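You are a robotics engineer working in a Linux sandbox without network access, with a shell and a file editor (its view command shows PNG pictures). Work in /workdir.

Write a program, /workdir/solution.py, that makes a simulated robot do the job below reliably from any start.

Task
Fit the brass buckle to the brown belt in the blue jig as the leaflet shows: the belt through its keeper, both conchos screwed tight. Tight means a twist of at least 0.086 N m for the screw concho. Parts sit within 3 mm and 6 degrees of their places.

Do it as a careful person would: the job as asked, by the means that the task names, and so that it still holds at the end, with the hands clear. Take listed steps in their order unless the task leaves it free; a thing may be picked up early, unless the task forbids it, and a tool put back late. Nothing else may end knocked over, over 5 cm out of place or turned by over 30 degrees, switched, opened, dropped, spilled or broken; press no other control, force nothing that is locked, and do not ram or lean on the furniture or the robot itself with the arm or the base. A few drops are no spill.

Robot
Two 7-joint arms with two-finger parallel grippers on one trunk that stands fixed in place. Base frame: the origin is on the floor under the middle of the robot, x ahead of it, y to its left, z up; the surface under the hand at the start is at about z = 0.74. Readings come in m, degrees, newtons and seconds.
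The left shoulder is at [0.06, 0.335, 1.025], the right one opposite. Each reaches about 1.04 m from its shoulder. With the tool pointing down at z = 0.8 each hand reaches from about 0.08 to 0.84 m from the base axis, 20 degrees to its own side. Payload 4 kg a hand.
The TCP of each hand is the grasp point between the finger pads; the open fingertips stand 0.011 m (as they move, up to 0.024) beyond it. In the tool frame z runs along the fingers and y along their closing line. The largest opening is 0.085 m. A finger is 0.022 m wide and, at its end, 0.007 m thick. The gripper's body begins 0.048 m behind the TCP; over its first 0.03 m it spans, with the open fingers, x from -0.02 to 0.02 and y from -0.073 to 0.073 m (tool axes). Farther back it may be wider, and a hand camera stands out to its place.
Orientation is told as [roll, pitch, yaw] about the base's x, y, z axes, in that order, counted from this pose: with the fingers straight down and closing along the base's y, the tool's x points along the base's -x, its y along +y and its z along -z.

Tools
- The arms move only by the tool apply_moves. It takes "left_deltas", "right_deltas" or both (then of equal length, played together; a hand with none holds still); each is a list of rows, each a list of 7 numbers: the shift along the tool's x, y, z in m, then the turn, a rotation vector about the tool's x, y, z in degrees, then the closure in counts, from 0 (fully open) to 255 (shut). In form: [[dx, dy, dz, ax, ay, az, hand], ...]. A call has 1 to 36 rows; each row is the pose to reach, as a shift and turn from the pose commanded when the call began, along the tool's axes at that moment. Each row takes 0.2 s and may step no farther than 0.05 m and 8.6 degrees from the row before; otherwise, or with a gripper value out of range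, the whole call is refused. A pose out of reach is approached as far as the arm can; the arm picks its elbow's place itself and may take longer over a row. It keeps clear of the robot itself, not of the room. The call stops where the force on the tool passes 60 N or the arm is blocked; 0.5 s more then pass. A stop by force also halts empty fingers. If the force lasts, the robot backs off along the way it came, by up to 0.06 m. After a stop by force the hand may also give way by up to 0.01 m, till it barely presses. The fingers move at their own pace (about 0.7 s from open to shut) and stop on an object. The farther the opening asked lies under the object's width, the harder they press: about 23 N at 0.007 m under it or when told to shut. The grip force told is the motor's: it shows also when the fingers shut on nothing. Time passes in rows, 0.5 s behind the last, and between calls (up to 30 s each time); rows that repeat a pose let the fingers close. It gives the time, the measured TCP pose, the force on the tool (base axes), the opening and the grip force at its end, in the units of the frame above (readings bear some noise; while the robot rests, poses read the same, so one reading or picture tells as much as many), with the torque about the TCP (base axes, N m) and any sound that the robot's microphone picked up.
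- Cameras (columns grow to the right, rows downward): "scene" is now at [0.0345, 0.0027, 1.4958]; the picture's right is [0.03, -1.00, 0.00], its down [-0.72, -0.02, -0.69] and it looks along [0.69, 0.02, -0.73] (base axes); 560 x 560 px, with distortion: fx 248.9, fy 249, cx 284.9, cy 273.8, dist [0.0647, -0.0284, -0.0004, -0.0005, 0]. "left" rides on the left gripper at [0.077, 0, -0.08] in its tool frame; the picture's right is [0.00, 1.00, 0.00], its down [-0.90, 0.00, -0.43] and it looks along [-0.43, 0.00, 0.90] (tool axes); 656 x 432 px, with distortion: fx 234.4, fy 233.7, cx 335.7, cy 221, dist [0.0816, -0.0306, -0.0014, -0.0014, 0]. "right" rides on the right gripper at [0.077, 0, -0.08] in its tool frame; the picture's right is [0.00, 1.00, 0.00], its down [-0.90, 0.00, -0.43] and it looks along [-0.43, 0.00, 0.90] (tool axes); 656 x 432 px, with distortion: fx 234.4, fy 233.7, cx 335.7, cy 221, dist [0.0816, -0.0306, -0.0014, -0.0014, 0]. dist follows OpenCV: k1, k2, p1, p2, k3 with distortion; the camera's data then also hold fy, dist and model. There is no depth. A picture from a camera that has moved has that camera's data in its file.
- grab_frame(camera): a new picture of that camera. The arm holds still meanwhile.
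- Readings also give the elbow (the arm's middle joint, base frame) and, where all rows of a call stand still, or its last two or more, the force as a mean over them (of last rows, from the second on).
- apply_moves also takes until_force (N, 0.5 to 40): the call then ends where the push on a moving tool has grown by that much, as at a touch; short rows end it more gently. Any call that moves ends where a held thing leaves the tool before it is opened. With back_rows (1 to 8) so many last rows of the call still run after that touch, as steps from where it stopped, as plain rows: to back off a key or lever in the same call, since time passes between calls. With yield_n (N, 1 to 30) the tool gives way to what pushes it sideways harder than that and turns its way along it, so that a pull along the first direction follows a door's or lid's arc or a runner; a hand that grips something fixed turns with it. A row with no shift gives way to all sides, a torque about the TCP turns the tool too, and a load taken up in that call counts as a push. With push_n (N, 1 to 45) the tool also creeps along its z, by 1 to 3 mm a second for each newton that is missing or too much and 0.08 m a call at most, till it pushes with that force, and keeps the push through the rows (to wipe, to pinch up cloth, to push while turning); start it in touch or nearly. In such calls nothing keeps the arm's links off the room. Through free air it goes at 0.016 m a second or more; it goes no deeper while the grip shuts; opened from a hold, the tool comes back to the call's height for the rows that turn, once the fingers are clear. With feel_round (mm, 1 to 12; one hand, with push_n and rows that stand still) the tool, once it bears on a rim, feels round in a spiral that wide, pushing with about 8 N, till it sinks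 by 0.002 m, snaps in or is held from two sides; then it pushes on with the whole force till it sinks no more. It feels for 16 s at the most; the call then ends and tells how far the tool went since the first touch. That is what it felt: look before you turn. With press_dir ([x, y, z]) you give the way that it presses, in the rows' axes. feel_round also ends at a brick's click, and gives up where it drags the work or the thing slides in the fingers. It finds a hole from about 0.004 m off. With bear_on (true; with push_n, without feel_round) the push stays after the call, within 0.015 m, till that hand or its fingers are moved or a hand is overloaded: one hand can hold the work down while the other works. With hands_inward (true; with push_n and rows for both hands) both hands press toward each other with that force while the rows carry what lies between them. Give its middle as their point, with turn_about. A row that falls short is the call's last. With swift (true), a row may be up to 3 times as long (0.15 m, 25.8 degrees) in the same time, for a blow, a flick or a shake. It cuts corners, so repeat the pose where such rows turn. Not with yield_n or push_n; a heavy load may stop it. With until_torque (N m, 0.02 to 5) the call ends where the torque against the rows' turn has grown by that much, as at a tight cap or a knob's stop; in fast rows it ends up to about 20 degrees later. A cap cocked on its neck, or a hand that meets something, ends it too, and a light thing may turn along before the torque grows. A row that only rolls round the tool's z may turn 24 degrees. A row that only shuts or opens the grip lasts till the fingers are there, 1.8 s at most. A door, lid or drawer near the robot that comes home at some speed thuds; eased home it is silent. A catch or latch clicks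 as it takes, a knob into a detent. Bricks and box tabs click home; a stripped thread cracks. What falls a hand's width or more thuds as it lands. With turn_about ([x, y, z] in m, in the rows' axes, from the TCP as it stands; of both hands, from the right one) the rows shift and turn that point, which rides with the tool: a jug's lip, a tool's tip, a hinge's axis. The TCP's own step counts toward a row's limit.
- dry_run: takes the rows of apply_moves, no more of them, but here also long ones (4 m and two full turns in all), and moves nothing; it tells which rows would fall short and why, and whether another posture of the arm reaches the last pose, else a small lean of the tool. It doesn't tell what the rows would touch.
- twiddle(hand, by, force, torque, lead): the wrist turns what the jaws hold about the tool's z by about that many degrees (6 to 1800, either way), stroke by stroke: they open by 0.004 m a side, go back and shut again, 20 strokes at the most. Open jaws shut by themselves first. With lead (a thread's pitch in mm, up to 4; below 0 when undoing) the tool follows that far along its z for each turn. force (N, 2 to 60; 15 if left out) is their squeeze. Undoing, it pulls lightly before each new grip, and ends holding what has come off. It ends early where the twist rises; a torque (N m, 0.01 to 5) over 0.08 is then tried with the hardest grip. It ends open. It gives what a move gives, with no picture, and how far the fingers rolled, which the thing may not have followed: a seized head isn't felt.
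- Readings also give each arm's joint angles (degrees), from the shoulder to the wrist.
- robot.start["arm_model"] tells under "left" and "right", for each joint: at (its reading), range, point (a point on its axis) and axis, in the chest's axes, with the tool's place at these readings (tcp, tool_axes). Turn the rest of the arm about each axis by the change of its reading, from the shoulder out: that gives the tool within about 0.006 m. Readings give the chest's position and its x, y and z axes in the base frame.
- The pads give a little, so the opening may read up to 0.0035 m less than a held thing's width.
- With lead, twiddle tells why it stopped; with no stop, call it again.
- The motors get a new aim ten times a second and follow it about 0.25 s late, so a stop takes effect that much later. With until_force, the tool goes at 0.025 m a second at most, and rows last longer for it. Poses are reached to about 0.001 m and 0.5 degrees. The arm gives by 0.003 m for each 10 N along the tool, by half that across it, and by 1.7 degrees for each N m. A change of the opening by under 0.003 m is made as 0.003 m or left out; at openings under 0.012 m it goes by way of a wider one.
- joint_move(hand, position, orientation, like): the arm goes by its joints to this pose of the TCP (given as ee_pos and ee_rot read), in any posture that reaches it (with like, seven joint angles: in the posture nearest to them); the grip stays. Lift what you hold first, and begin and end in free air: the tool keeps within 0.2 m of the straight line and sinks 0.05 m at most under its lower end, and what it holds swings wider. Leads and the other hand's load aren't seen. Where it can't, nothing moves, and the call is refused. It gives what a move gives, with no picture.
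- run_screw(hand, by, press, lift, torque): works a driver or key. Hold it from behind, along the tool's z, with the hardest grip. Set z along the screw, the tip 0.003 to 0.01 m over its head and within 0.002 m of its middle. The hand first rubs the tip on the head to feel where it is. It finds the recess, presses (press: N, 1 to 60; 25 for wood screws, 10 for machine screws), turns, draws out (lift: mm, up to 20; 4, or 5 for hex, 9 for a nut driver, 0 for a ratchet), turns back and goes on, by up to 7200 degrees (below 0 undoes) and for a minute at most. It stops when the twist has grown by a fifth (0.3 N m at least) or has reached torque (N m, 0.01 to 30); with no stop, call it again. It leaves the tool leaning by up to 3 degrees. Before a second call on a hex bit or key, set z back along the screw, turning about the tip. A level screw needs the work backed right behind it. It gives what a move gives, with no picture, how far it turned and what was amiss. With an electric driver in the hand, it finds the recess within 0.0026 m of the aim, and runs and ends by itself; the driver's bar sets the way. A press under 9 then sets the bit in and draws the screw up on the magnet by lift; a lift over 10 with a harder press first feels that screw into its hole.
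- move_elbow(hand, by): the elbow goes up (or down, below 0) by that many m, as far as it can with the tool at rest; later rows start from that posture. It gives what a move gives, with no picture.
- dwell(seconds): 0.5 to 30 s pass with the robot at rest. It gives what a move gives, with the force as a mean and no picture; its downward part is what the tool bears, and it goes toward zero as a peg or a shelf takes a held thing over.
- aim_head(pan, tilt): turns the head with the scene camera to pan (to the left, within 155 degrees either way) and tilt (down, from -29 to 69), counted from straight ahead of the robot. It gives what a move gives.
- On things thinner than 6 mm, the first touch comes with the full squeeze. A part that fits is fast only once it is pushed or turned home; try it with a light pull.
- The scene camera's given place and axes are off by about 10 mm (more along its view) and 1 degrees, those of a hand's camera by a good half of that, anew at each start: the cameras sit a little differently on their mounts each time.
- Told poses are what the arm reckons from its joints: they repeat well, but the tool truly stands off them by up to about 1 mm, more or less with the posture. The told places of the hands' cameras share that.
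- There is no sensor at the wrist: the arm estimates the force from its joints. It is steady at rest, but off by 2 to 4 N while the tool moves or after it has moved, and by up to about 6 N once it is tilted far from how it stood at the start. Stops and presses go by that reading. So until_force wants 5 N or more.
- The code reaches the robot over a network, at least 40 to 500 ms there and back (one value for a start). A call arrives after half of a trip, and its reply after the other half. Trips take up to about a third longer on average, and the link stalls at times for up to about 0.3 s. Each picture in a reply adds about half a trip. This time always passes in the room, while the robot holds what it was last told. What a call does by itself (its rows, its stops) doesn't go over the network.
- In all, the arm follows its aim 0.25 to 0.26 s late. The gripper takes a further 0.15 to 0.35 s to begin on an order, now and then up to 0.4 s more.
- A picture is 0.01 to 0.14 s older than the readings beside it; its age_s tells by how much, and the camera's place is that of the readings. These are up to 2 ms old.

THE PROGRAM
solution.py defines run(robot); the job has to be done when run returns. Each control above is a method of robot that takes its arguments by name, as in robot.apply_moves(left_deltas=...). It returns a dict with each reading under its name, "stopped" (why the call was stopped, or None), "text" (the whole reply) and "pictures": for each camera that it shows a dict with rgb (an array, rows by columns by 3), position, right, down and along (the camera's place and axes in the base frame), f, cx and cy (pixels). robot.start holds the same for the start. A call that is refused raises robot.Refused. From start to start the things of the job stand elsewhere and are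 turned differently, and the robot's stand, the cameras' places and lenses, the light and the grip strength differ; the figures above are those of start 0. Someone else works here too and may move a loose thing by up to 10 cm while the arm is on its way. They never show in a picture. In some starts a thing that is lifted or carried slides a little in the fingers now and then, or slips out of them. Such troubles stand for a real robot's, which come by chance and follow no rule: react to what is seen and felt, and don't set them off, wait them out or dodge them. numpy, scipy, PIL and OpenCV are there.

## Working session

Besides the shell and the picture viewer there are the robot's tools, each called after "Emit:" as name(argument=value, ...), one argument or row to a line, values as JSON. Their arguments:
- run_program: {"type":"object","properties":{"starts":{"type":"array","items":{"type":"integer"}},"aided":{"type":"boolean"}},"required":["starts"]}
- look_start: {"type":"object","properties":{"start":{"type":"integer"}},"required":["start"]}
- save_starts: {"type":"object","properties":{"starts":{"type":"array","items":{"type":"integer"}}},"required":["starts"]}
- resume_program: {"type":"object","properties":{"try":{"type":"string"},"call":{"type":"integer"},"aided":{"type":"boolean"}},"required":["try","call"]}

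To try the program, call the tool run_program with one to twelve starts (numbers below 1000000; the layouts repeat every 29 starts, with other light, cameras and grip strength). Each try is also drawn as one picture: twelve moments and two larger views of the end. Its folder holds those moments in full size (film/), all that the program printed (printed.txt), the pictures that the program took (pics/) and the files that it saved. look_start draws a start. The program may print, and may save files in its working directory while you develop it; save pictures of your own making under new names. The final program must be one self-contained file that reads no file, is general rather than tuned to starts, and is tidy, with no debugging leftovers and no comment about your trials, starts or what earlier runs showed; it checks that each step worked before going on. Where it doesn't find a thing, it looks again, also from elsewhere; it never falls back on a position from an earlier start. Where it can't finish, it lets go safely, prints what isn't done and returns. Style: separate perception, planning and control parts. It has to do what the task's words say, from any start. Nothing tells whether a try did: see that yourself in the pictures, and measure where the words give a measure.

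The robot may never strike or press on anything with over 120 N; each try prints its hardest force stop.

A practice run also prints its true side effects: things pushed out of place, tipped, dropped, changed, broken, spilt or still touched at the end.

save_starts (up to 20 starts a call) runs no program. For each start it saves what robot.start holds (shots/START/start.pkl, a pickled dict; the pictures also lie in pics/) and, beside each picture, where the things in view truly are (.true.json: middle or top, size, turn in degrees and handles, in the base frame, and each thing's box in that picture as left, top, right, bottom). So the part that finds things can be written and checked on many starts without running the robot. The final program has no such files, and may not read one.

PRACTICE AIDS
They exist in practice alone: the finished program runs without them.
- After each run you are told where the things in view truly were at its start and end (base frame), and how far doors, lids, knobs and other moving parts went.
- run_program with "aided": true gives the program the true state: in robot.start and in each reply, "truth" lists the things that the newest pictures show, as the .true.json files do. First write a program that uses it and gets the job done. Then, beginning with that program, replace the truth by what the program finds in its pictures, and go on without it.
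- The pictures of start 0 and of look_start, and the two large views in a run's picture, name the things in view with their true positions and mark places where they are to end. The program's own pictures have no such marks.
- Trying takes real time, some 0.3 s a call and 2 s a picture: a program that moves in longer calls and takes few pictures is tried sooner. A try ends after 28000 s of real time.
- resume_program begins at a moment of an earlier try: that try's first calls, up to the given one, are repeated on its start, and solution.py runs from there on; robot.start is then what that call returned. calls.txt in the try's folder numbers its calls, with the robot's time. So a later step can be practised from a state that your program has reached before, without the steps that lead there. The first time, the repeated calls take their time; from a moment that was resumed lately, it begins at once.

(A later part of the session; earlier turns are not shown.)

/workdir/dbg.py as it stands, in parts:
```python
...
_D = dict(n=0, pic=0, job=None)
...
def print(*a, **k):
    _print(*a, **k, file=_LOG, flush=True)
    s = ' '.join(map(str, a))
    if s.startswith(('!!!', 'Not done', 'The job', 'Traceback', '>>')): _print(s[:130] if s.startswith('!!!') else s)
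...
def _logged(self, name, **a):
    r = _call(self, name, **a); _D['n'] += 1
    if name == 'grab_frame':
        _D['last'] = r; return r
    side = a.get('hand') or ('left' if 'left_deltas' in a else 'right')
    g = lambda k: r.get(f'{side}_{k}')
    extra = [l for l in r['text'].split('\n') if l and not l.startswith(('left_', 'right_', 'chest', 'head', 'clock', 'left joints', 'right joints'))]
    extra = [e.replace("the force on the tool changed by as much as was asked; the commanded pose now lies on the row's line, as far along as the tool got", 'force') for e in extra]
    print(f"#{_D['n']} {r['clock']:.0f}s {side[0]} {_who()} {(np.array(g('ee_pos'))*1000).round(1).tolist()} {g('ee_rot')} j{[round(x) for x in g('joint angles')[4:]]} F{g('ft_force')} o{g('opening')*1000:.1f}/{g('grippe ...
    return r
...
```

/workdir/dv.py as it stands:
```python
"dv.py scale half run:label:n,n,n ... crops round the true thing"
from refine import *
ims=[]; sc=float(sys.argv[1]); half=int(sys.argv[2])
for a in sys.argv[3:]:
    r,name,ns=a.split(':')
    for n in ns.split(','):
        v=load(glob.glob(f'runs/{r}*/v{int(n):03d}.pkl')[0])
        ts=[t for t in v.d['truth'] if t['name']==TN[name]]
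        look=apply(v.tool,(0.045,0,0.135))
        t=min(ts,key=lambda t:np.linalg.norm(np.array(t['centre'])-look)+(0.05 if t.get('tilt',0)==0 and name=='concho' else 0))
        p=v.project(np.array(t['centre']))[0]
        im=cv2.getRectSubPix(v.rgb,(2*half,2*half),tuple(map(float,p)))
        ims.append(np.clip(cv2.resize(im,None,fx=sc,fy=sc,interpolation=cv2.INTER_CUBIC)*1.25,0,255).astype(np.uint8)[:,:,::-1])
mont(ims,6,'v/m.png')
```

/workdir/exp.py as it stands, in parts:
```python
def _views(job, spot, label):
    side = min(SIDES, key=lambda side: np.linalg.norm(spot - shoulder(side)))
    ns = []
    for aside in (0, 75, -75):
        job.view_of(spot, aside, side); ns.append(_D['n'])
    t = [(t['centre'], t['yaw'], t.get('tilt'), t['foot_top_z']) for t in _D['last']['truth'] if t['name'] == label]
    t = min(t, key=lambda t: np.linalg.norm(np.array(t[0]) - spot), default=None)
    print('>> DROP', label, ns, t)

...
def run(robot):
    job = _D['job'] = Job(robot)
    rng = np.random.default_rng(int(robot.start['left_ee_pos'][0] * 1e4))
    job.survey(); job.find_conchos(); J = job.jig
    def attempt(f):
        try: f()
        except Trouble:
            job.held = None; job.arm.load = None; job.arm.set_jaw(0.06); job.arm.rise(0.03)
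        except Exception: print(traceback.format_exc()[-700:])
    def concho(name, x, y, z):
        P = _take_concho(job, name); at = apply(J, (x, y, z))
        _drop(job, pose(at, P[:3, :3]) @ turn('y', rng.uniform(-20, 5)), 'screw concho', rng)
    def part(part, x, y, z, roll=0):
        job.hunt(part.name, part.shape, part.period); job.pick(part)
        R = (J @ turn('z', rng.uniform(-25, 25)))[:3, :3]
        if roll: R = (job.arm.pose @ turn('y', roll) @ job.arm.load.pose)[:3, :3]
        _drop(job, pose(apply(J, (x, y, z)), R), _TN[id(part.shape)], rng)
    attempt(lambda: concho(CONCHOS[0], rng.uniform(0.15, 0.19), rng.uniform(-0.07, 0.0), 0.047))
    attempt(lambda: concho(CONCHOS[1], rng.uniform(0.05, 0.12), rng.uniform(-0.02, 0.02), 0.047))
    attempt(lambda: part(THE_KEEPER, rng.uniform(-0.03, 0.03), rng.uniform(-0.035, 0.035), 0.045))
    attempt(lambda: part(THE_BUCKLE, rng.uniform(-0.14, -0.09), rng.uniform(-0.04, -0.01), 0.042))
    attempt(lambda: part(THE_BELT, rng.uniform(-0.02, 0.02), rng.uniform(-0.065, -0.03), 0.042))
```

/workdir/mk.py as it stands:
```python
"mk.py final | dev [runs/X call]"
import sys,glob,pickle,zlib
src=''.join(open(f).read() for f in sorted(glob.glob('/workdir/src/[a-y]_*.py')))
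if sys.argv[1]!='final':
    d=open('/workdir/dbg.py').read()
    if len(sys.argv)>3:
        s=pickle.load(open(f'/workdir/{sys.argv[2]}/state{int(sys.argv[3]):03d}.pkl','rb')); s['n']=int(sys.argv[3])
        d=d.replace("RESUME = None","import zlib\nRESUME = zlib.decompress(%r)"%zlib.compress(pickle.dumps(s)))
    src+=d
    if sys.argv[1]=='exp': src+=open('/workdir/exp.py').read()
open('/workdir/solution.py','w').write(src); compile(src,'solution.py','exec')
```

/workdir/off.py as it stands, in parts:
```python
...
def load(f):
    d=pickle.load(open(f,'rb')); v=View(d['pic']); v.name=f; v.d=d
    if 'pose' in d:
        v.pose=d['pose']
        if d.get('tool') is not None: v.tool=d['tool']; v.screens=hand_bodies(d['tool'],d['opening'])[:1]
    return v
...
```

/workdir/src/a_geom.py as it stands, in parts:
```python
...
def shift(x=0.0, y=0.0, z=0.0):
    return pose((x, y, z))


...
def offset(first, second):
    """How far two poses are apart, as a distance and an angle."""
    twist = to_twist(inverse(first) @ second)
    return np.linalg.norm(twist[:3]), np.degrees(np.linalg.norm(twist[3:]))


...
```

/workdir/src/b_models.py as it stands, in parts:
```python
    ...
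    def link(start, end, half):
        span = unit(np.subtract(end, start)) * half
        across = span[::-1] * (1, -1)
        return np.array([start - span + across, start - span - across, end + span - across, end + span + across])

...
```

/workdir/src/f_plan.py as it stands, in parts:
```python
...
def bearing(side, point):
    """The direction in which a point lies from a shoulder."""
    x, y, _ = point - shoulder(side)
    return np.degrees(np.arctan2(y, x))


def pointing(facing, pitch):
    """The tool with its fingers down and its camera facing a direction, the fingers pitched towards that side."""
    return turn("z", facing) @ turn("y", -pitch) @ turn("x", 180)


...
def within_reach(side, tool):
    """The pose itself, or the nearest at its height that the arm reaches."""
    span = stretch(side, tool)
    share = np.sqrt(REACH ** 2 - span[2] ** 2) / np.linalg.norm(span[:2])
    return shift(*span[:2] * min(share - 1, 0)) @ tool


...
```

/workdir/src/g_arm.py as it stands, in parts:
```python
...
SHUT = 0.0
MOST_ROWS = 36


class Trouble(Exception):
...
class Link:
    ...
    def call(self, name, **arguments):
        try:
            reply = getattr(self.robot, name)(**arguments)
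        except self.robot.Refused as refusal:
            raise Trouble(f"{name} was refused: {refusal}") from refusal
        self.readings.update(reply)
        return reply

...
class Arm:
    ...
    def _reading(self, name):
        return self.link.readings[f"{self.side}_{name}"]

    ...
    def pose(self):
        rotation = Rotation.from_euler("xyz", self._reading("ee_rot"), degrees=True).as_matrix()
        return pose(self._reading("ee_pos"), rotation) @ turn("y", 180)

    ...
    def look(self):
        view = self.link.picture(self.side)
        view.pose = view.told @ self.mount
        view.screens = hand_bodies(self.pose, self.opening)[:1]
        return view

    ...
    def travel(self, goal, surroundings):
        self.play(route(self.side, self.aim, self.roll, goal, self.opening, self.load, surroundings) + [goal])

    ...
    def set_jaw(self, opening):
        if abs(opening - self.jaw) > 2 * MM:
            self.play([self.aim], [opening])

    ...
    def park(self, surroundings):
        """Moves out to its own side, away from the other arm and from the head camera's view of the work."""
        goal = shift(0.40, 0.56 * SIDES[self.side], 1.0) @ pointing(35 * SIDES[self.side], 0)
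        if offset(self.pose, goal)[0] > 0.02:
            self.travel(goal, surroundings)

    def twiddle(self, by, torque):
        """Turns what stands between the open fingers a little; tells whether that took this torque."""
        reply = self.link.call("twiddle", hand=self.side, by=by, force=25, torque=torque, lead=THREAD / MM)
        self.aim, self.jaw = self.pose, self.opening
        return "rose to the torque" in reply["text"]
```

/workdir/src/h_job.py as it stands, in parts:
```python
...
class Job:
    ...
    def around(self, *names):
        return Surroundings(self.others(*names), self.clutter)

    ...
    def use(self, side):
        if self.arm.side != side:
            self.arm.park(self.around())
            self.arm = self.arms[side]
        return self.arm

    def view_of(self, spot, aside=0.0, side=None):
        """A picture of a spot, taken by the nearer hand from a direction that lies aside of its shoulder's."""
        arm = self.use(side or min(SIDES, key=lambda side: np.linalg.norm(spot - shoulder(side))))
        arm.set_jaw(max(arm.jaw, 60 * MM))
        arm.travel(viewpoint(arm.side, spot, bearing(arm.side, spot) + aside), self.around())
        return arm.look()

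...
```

View /workdir/v/m.png

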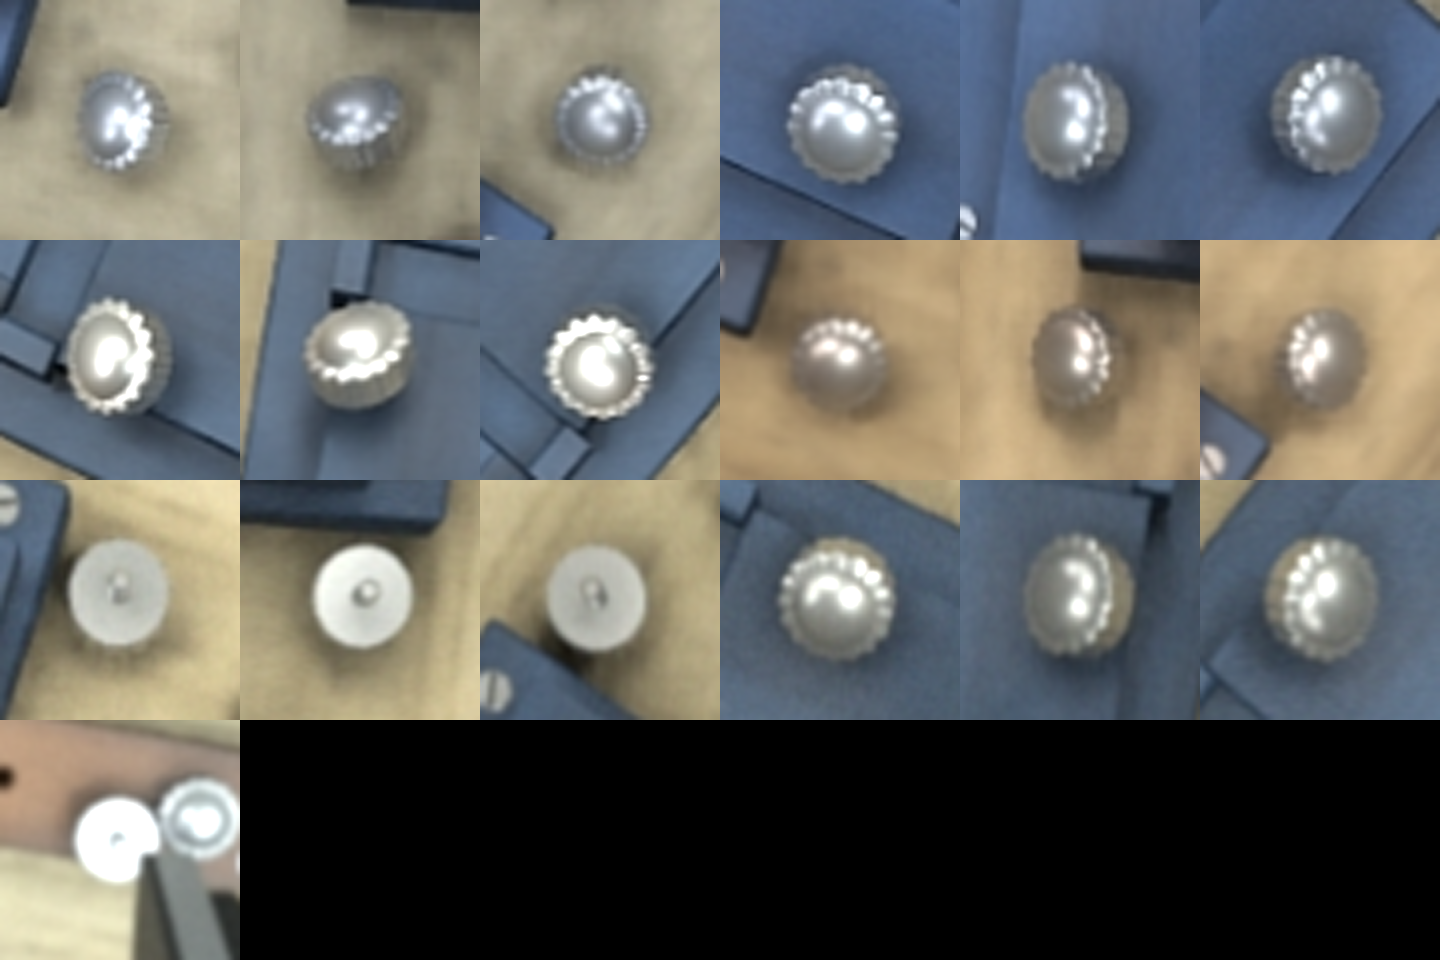

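```bash
cd /workdir && python3 - <<'E'
import pickle,numpy as np
for n in (8,10):
    s=pickle.load(open(f'shots/{n}/start.pkl','rb'))
    for side in ('left','right'):
        m=s['arm_model'][side]
        if n==8:
            for j in m['joints'] if 'joints' in m else m: print(side,j)
        print(n,side,s[f'{side}_joint angles'],s[f'{side}_elbow'],s[f'{side}_ee_pos'])
E
grep -h -E "travel" runs/021_start5/log.txt | head -24 | sed -E 's/ F\[.*//; s/survey.calibrate.//' | cut -c1-120
```

```text
left at
left range
left point
left axis
left slides
left tcp
left tool_axes
8 left [132.1, -45.9, 79.5, 93.6, 45.2, 95.0, 128.1] [0.2671, 0.5439, 1.3218] [0.4564, 0.2947, 1.0443]
right at
right range
right point
right axis
right slides
right tcp
right tool_axes
8 right [5.6, 33.2, -32.1, 73.8, 17.4, 77.8, 142.9] [0.2869, -0.3139, 1.3789] [0.5289, -0.1237, 1.0043]
10 left [-15.2, 24.7, 25.2, 81.2, -10.6, 76.4, -139.2] [0.231, 0.382, 1.406] [0.4658, 0.5766, 1.0217]
10 right [118.2, -37.7, 76.9, 92.8, 36.8, 95.7, 139.6] [0.1879, -0.5483, 1.3611] [0.4229, -0.3412, 1.087]
#1 8s l survey.overview.park.travel [399.4, 560.3, 999.6] [0.1, 0.0, -145.0] j[-3, 68, 3]
#2 9s l survey.overview.park.travel [400.5, 560.3, 999.6] [0.0, 0.0, -145.2] j[-3, 68, 3]
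#3 17s r survey.overview.park.travel [400.0, -560.1, 1000.2] [-0.1, 0.0, 144.8] j[0, 68, -1]
#4 18s r survey.overview.park.travel [399.9, -559.9, 999.5] [0.0, 0.0, 145.0] j[0, 68, -1]
#7 25s r view_of.travel [617.7, -0.2, 871.2] [0.2, 20.0, -149.5] j[24, 38, -18]
#9 32s r view_of.travel [702.0, -34.0, 870.3] [0.1, 20.2, -88.8] j[25, 73, 62]
#11 36s r view_of.travel [648.5, -44.2, 871.0] [-0.4, 20.2, -34.7] j[30, 104, 117]
#13 44s r view_of.travel [627.5, 92.7, 871.8] [-0.1, 20.1, 150.4] j[14, 72, -77]
#15 49s r view_of.travel [596.4, 44.1, 872.2] [0.1, 19.7, 95.5] j[4, 101, -122]
#17 55s r use.park.travel [398.8, -559.6, 1001.0] [0.0, 0.0, 145.0] j[-3, 68, 3]
#18 60s l view_of.travel [625.3, 84.7, 871.8] [0.0, 20.0, 156.5] j[11, 33, -9]
#20 66s l view_of.travel [634.8, -2.3, 871.2] [0.1, 19.8, -143.4] j[4, 63, -74]
#22 70s l view_of.travel [632.1, 16.3, 871.4] [0.0, 20.2, -88.4] j[-8, 102, -121]
#24 78s l view_of.travel [695.0, 138.2, 871.7] [-0.1, 19.8, 96.7] j[14, 64, 64]
#26 83s l view_of.travel [679.5, 126.3, 871.8] [0.0, 19.9, 41.4] j[23, 102, 118]
#28 92s l find_conchos.hunt.view_of.use.park.travel [400.6, 560.3, 999.0] [0.0, -0.3, -144.8] j[1, 68, -2]
#29 96s r find_conchos.hunt.view_of.travel [611.4, -209.8, 859.2] [0.3, 20.1, -167.8] j[7, 25, -6]
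#33 103s r travel [702.0, -166.3, 805.2] [0.0, 17.8, -165.8] j[6, 34, -5]
#40 113s r carry.travel [663.6, -121.8, 844.3] [0.1, 32.2, -165.4] j[10, 8, -16]
#45 123s r view_of.travel [588.5, -147.6, 861.5] [0.3, 19.9, -161.4] j[9, 25, -9]
#47 128s r view_of.travel [678.8, -207.3, 861.7] [-0.1, 20.0, -86.1] j[18, 68, 78]
#49 135s r view_of.travel [622.6, -45.4, 862.2] [0.1, 20.1, 124.1] j[-1, 67, -87]
#52 142s r travel [702.4, -218.5, 805.0] [0.0, 18.0, -170.3] j[6, 32, -4]
#59 153s r carry.travel [690.6, -52.4, 843.4] [-0.1, 35.3, -170.1] j[6, 11, -26]
```

```bash
cd /workdir && python3 - <<'E'
import pickle,numpy as np
s=pickle.load(open(f'shots/8/start.pkl','rb'))
for side in ('left','right'):
    m=s['arm_model'][side]
    for k in m: print(side,k,m[k])
for n in range(20):
    s=pickle.load(open(f'shots/{n}/start.pkl','rb'))
    print(n,s['left_joint angles'],s['right_joint angles'])
E
grep -h -E "^#[0-9] " runs/021_start8/log.txt runs/021_start10/log.txt| sed -E 's/ F\[.*//; s/survey.calibrate.//' | cut -c1-120
```

```text
left at [132.05, -45.93, 79.52, 93.58, 45.16, 94.99, 128.07]
left range [[-175.0, 175.0], [-126.0, 126.0], [-175.0, 175.0], [2.0, 145.0], [-175.0, 175.0], [-117.0, 117.0], [-175.0, 175.0]]
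left point [[0.06, 0.33, -0.1284], [0.064, 0.3264, 0.0], [0.17, 0.4344, 0.1463], [0.2675, 0.5442, 0.2971], [0.3917, 0.3782, 0.3198], [0.4566, 0.295, 0.329], [0.4564, 0.2949, 0.1616]]
left axis [[0.0, 0.0, -1.0], [0.7425, -0.6698, 0.0], [0.4813, 0.5335, 0.6955], [0.5931, 0.3859, -0.7066], [0.6141, -0.7844, 0.0871], [0.7874, 0.6164, -0.0002], [-0.0001, -0.0002, -1.0]]
left slides [False, False, False, False, False, False, False]
left tcp [0.4564, 0.2948, 0.0195]
left tool_axes [[-1.0, 0.0003, 0.0001], [0.0003, 1.0, -0.0002], [-0.0001, -0.0002, -1.0]]
right at [5.64, 33.25, -32.07, 73.76, 17.38, 77.77, 142.87]
right range [[-175.0, 175.0], [-126.0, 126.0], [-175.0, 175.0], [2.0, 145.0], [-175.0, 175.0], [-117.0, 117.0], [-175.0, 175.0]]
right point [[0.06, -0.33, -0.1284], [0.0605, -0.3353, 0.0], [0.1759, -0.3303, 0.1759], [0.2874, -0.3139, 0.3537], [0.4465, -0.186, 0.3114], [0.529, -0.1234, 0.2889], [0.5289, -0.1234, 0.1214]]
right axis [[0.0, 0.0, 1.0], [-0.0984, 0.9952, 0.0], [-0.5456, -0.0539, -0.8363], [-0.5252, 0.7997, 0.2911], [-0.7796, -0.5892, 0.2122], [-0.6031, 0.7977, -0.0008], [-0.0002, 0.0009, 1.0]]
right slides [False, False, False, False, False, False, False]
right tcp [0.5289, -0.1236, -0.0206]
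right tool_axes [[-1.0, 0.0007, -0.0002], [0.0007, 1.0, -0.0009], [0.0002, -0.0009, -1.0]]
0 [-0.3, 17.0, -34.1, 85.1, 9.5, 80.8, 145.8] [-12.4, 17.4, -47.8, 86.5, 12.9, 81.8, 144.1]
1 [3.4, 9.8, -19.7, 89.2, 3.3, 81.6, 156.7] [1.9, 32.6, -35.0, 76.8, 18.7, 76.4, 143.0]
2 [-8.5, 24.7, 34.5, 77.5, -13.8, 81.9, -137.6] [27.3, 25.7, 52.3, 94.6, -21.5, 70.3, -150.4]
3 [-4.4, 30.0, -40.5, 75.5, 19.1, 81.3, 145.0] [-38.3, 39.7, -82.0, 91.9, 39.5, 83.4, 133.3]
4 [11.5, 36.1, -28.3, 71.3, 16.8, 76.5, 141.0] [-39.6, 38.1, -82.5, 90.3, 37.9, 85.1, 135.3]
5 [-10.5, 27.9, -40.4, 85.3, 18.4, 73.5, 148.2] [-16.1, 29.5, -52.2, 79.4, 23.1, 82.2, 144.5]
6 [-28.8, 23.7, -56.1, 84.3, 19.6, 82.4, 152.4] [-0.2, 32.7, -36.2, 79.5, 19.3, 74.0, 143.1]
7 [-24.3, 38.8, -70.5, 84.9, 36.6, 81.9, 132.9] [-7.0, 18.1, -44.1, 82.1, 12.5, 84.7, 143.1]
8 [132.1, -45.9, 79.5, 93.6, 45.2, 95.0, 128.1] [5.6, 33.2, -32.1, 73.8, 17.4, 77.8, 142.9]
9 [-28.1, 29.2, -57.7, 92.6, 25.6, 72.5, 145.8] [-21.9, 30.5, -54.7, 88.8, 25.6, 74.0, 143.7]
10 [-15.2, 24.7, 25.2, 81.2, -10.6, 76.4, -139.2] [118.2, -37.7, 76.9, 92.8, 36.8, 95.7, 139.6]
11 [17.2, 22.2, -22.1, 76.4, 8.3, 82.8, 141.3] [-38.6, 35.9, -80.8, 87.5, 35.4, 86.6, 137.4]
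12 [-25.1, 34.2, -68.7, 80.3, 31.6, 86.4, 138.2] [-17.1, 30.2, -54.6, 79.1, 24.4, 83.0, 143.3]
13 [25.2, 26.2, 40.9, 83.6, -17.4, 76.6, -163.4] [-2.6, 33.2, -40.8, 78.2, 21.5, 76.3, 141.6]
14 [2.9, 24.3, -41.2, 81.6, 15.9, 80.0, 135.8] [-40.4, 39.1, -70.5, 82.4, 36.8, 83.9, 150.3]
15 [-27.4, 19.5, -65.8, 87.7, 17.8, 84.3, 141.0] [-22.3, 18.1, -58.9, 87.0, 15.5, 83.7, 142.9]
16 [-31.5, 26.5, -59.7, 90.2, 23.4, 76.8, 149.0] [-7.5, 18.3, -44.5, 84.3, 12.8, 82.6, 142.9]
17 [-4.0, 24.8, -32.0, 77.2, 13.0, 81.6, 152.5] [-28.8, 30.2, -66.8, 81.5, 27.7, 85.9, 143.3]
18 [-2.3, 22.2, -43.5, 84.6, 15.3, 79.3, 138.1] [-42.5, 39.7, -85.5, 93.2, 39.8, 84.6, 134.0]
19 [-0.9, 29.7, -34.8, 76.7, 16.8, 78.6, 146.3] [-25.2, 29.7, -57.0, 89.8, 25.6, 74.5, 144.7]
#1 8s l survey.overview.park.travel [399.8, 560.2, 999.3] [-0.1, 0.0, -145.0] j[17, 69, -15]
#2 9s l survey.overview.park.travel [399.8, 560.3, 1000.9] [0.0, -0.1, -145.0] j[17, 70, -15]
#3 17s r survey.overview.park.travel [399.6, -560.1, 1000.5] [-0.1, -0.2, 144.9] j[-6, 68, 5]
#4 18s r survey.overview.park.travel [399.6, -559.2, 999.9] [0.1, 0.1, 145.0] j[-6, 68, 5]
#5 19s r survey.overview [399.6, -559.2, 999.8] [0.1, 0.1, 145.0] j[-6, 68, 5]
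#6 LOOK scene survey
#7 25s r view_of.travel [638.6, 48.3, 870.9] [-0.1, 20.0, -146.9] j[8, 42, -5]
#8 LOOK right view_of
#9 32s r view_of.travel [711.8, 9.2, 871.7] [0.1, 19.8, -86.3] j[11, 79, 68]
#1 6s l survey.overview.park.travel [400.4, 560.1, 1000.0] [0.0, 0.0, -145.0] j[0, 68, -1]
#2 14s r survey.overview.park.travel [400.3, -559.6, 999.9] [0.0, -0.1, 144.8] j[14, 69, -13]
#3 16s r survey.overview.park.travel [400.2, -559.6, 1000.1] [0.1, -0.1, 145.0] j[14, 69, -13]
#4 17s r survey.overview [400.2, -559.6, 1000.0] [0.1, -0.1, 145.0] j[14, 69, -13]
#5 LOOK scene survey
#6 22s r view_of.travel [593.0, -120.6, 871.2] [0.1, 20.1, -158.4] j[50, 37, -39]
#7 LOOK right view_of
#8 28s r view_of.travel [689.4, -182.8, 872.1] [0.0, 19.9, -100.0] j[48, 70, 47]
#9 LOOK right view_of
```

```bash
cd /workdir && python3 dv.py 1.3 100 021_start5:keeper:87 021_start7:keeper:80 021_start9:keeper:87,89 021_start5:buckle:107,109 021_start6:buckle:89 021_start9:buckle:107 021_start5:belt:129,131 021_start6:belt:111,113 021_start7:belt:115,117,119 021_start9:belt:129,131,133
```

```text
(no output)
```

View /workdir/v/m.png

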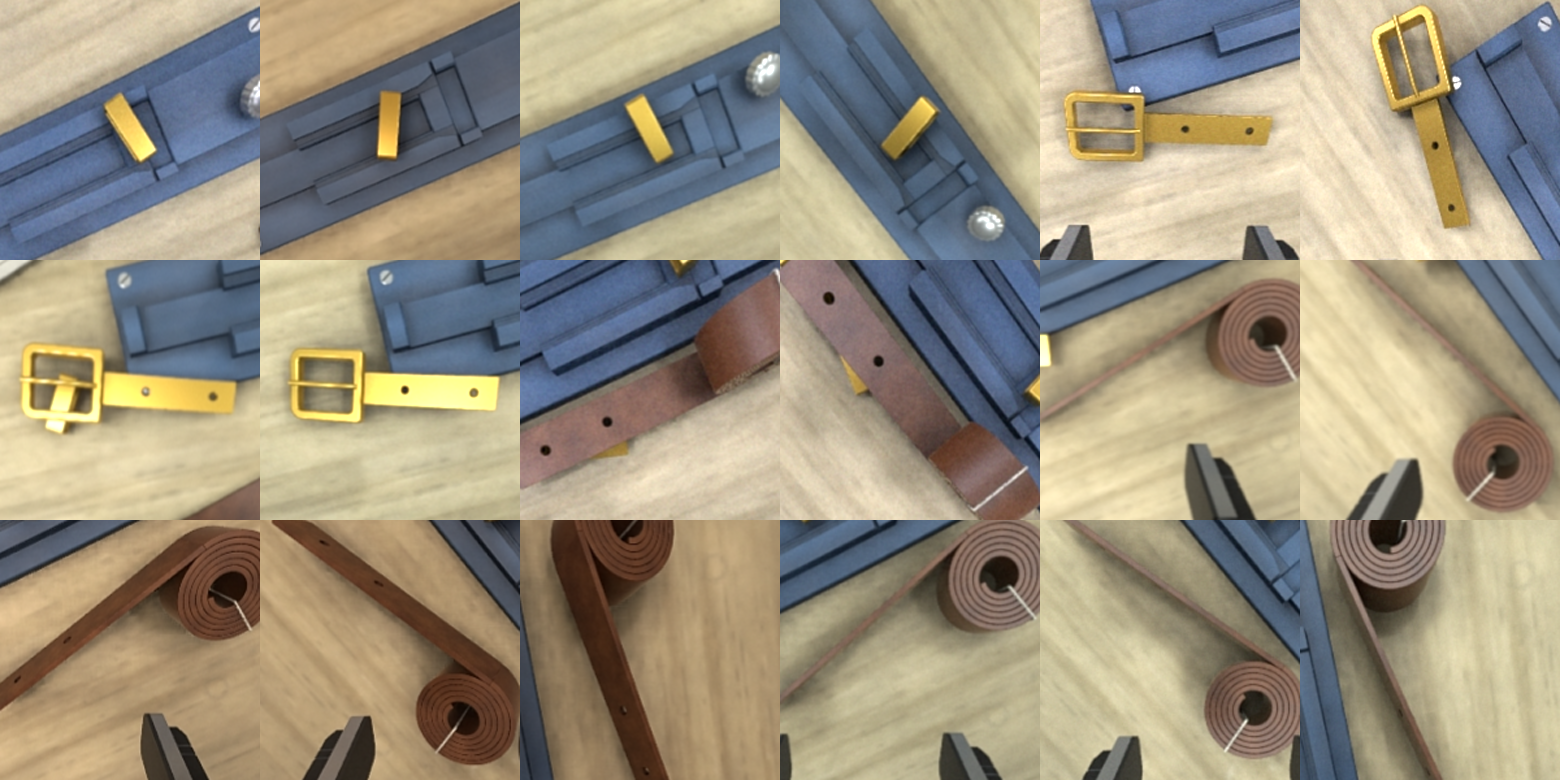

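```bash
cd /workdir && python3 - <<'E'
import re
def sub(f,a,b,n=1):
    s=open(f).read(); assert s.count(a)>=1,(f,a); open(f,'w').write(s.replace(a,b) if n==0 else s.replace(a,b,n))
sub('src/g_arm.py','''        if offset(self.pose, goal)[0] > 0.02:
            self.travel(goal, surroundings)
''','''        if offset(self.pose, goal)[0] > 0.02:
            self.travel(goal, surroundings)
        if abs(self._reading("joint angles")[2]) > 70:
            self.link.call("joint_move", hand=self.side, position=goal[:3, 3].tolist(),
                           orientation=self._reading("ee_rot"), like=PARK_POSTURE)
            self.aim = self.pose
''')
sub('src/g_arm.py','MOST_ROWS = 36\n','MOST_ROWS = 36\nPARK_POSTURE = [-35, 15, 0, 95, 0, 68, 0]      # with the elbow up and the shoulder far from its ends\n')
sub('dbg.py',"g('joint angles')[4:]","g('joint angles')")
sub('exp.py','''    for aside in (0, 75, -75):
        job.view_of(spot, aside, side); ns.append(_D['n'])
''','''    arm = job.use(side); arm.set_jaw(0.085)
    for pitch, x, y in ((20, 0.035, 0), (20, 0.045, 0.14), (25, 0.10, 0), (20, 0.045, -0.14)):
        arm.travel(within_reach(side, pose(spot) @ pointing(bearing(side, spot), pitch) @ shift(-x, y, -0.135)), job.around())
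        arm.look(); ns.append(_D['n'])
''')
sub('exp.py',"rng.uniform(-20, 5))","rng.uniform(-45, 5))")
sub('exp.py',"rng.uniform(-0.035, 0.035), 0.045))","rng.uniform(-0.055, 0.045), 0.05, rng.choice([0, 40])))")
E
python3 mk.py exp
```

```text
(no output)
```

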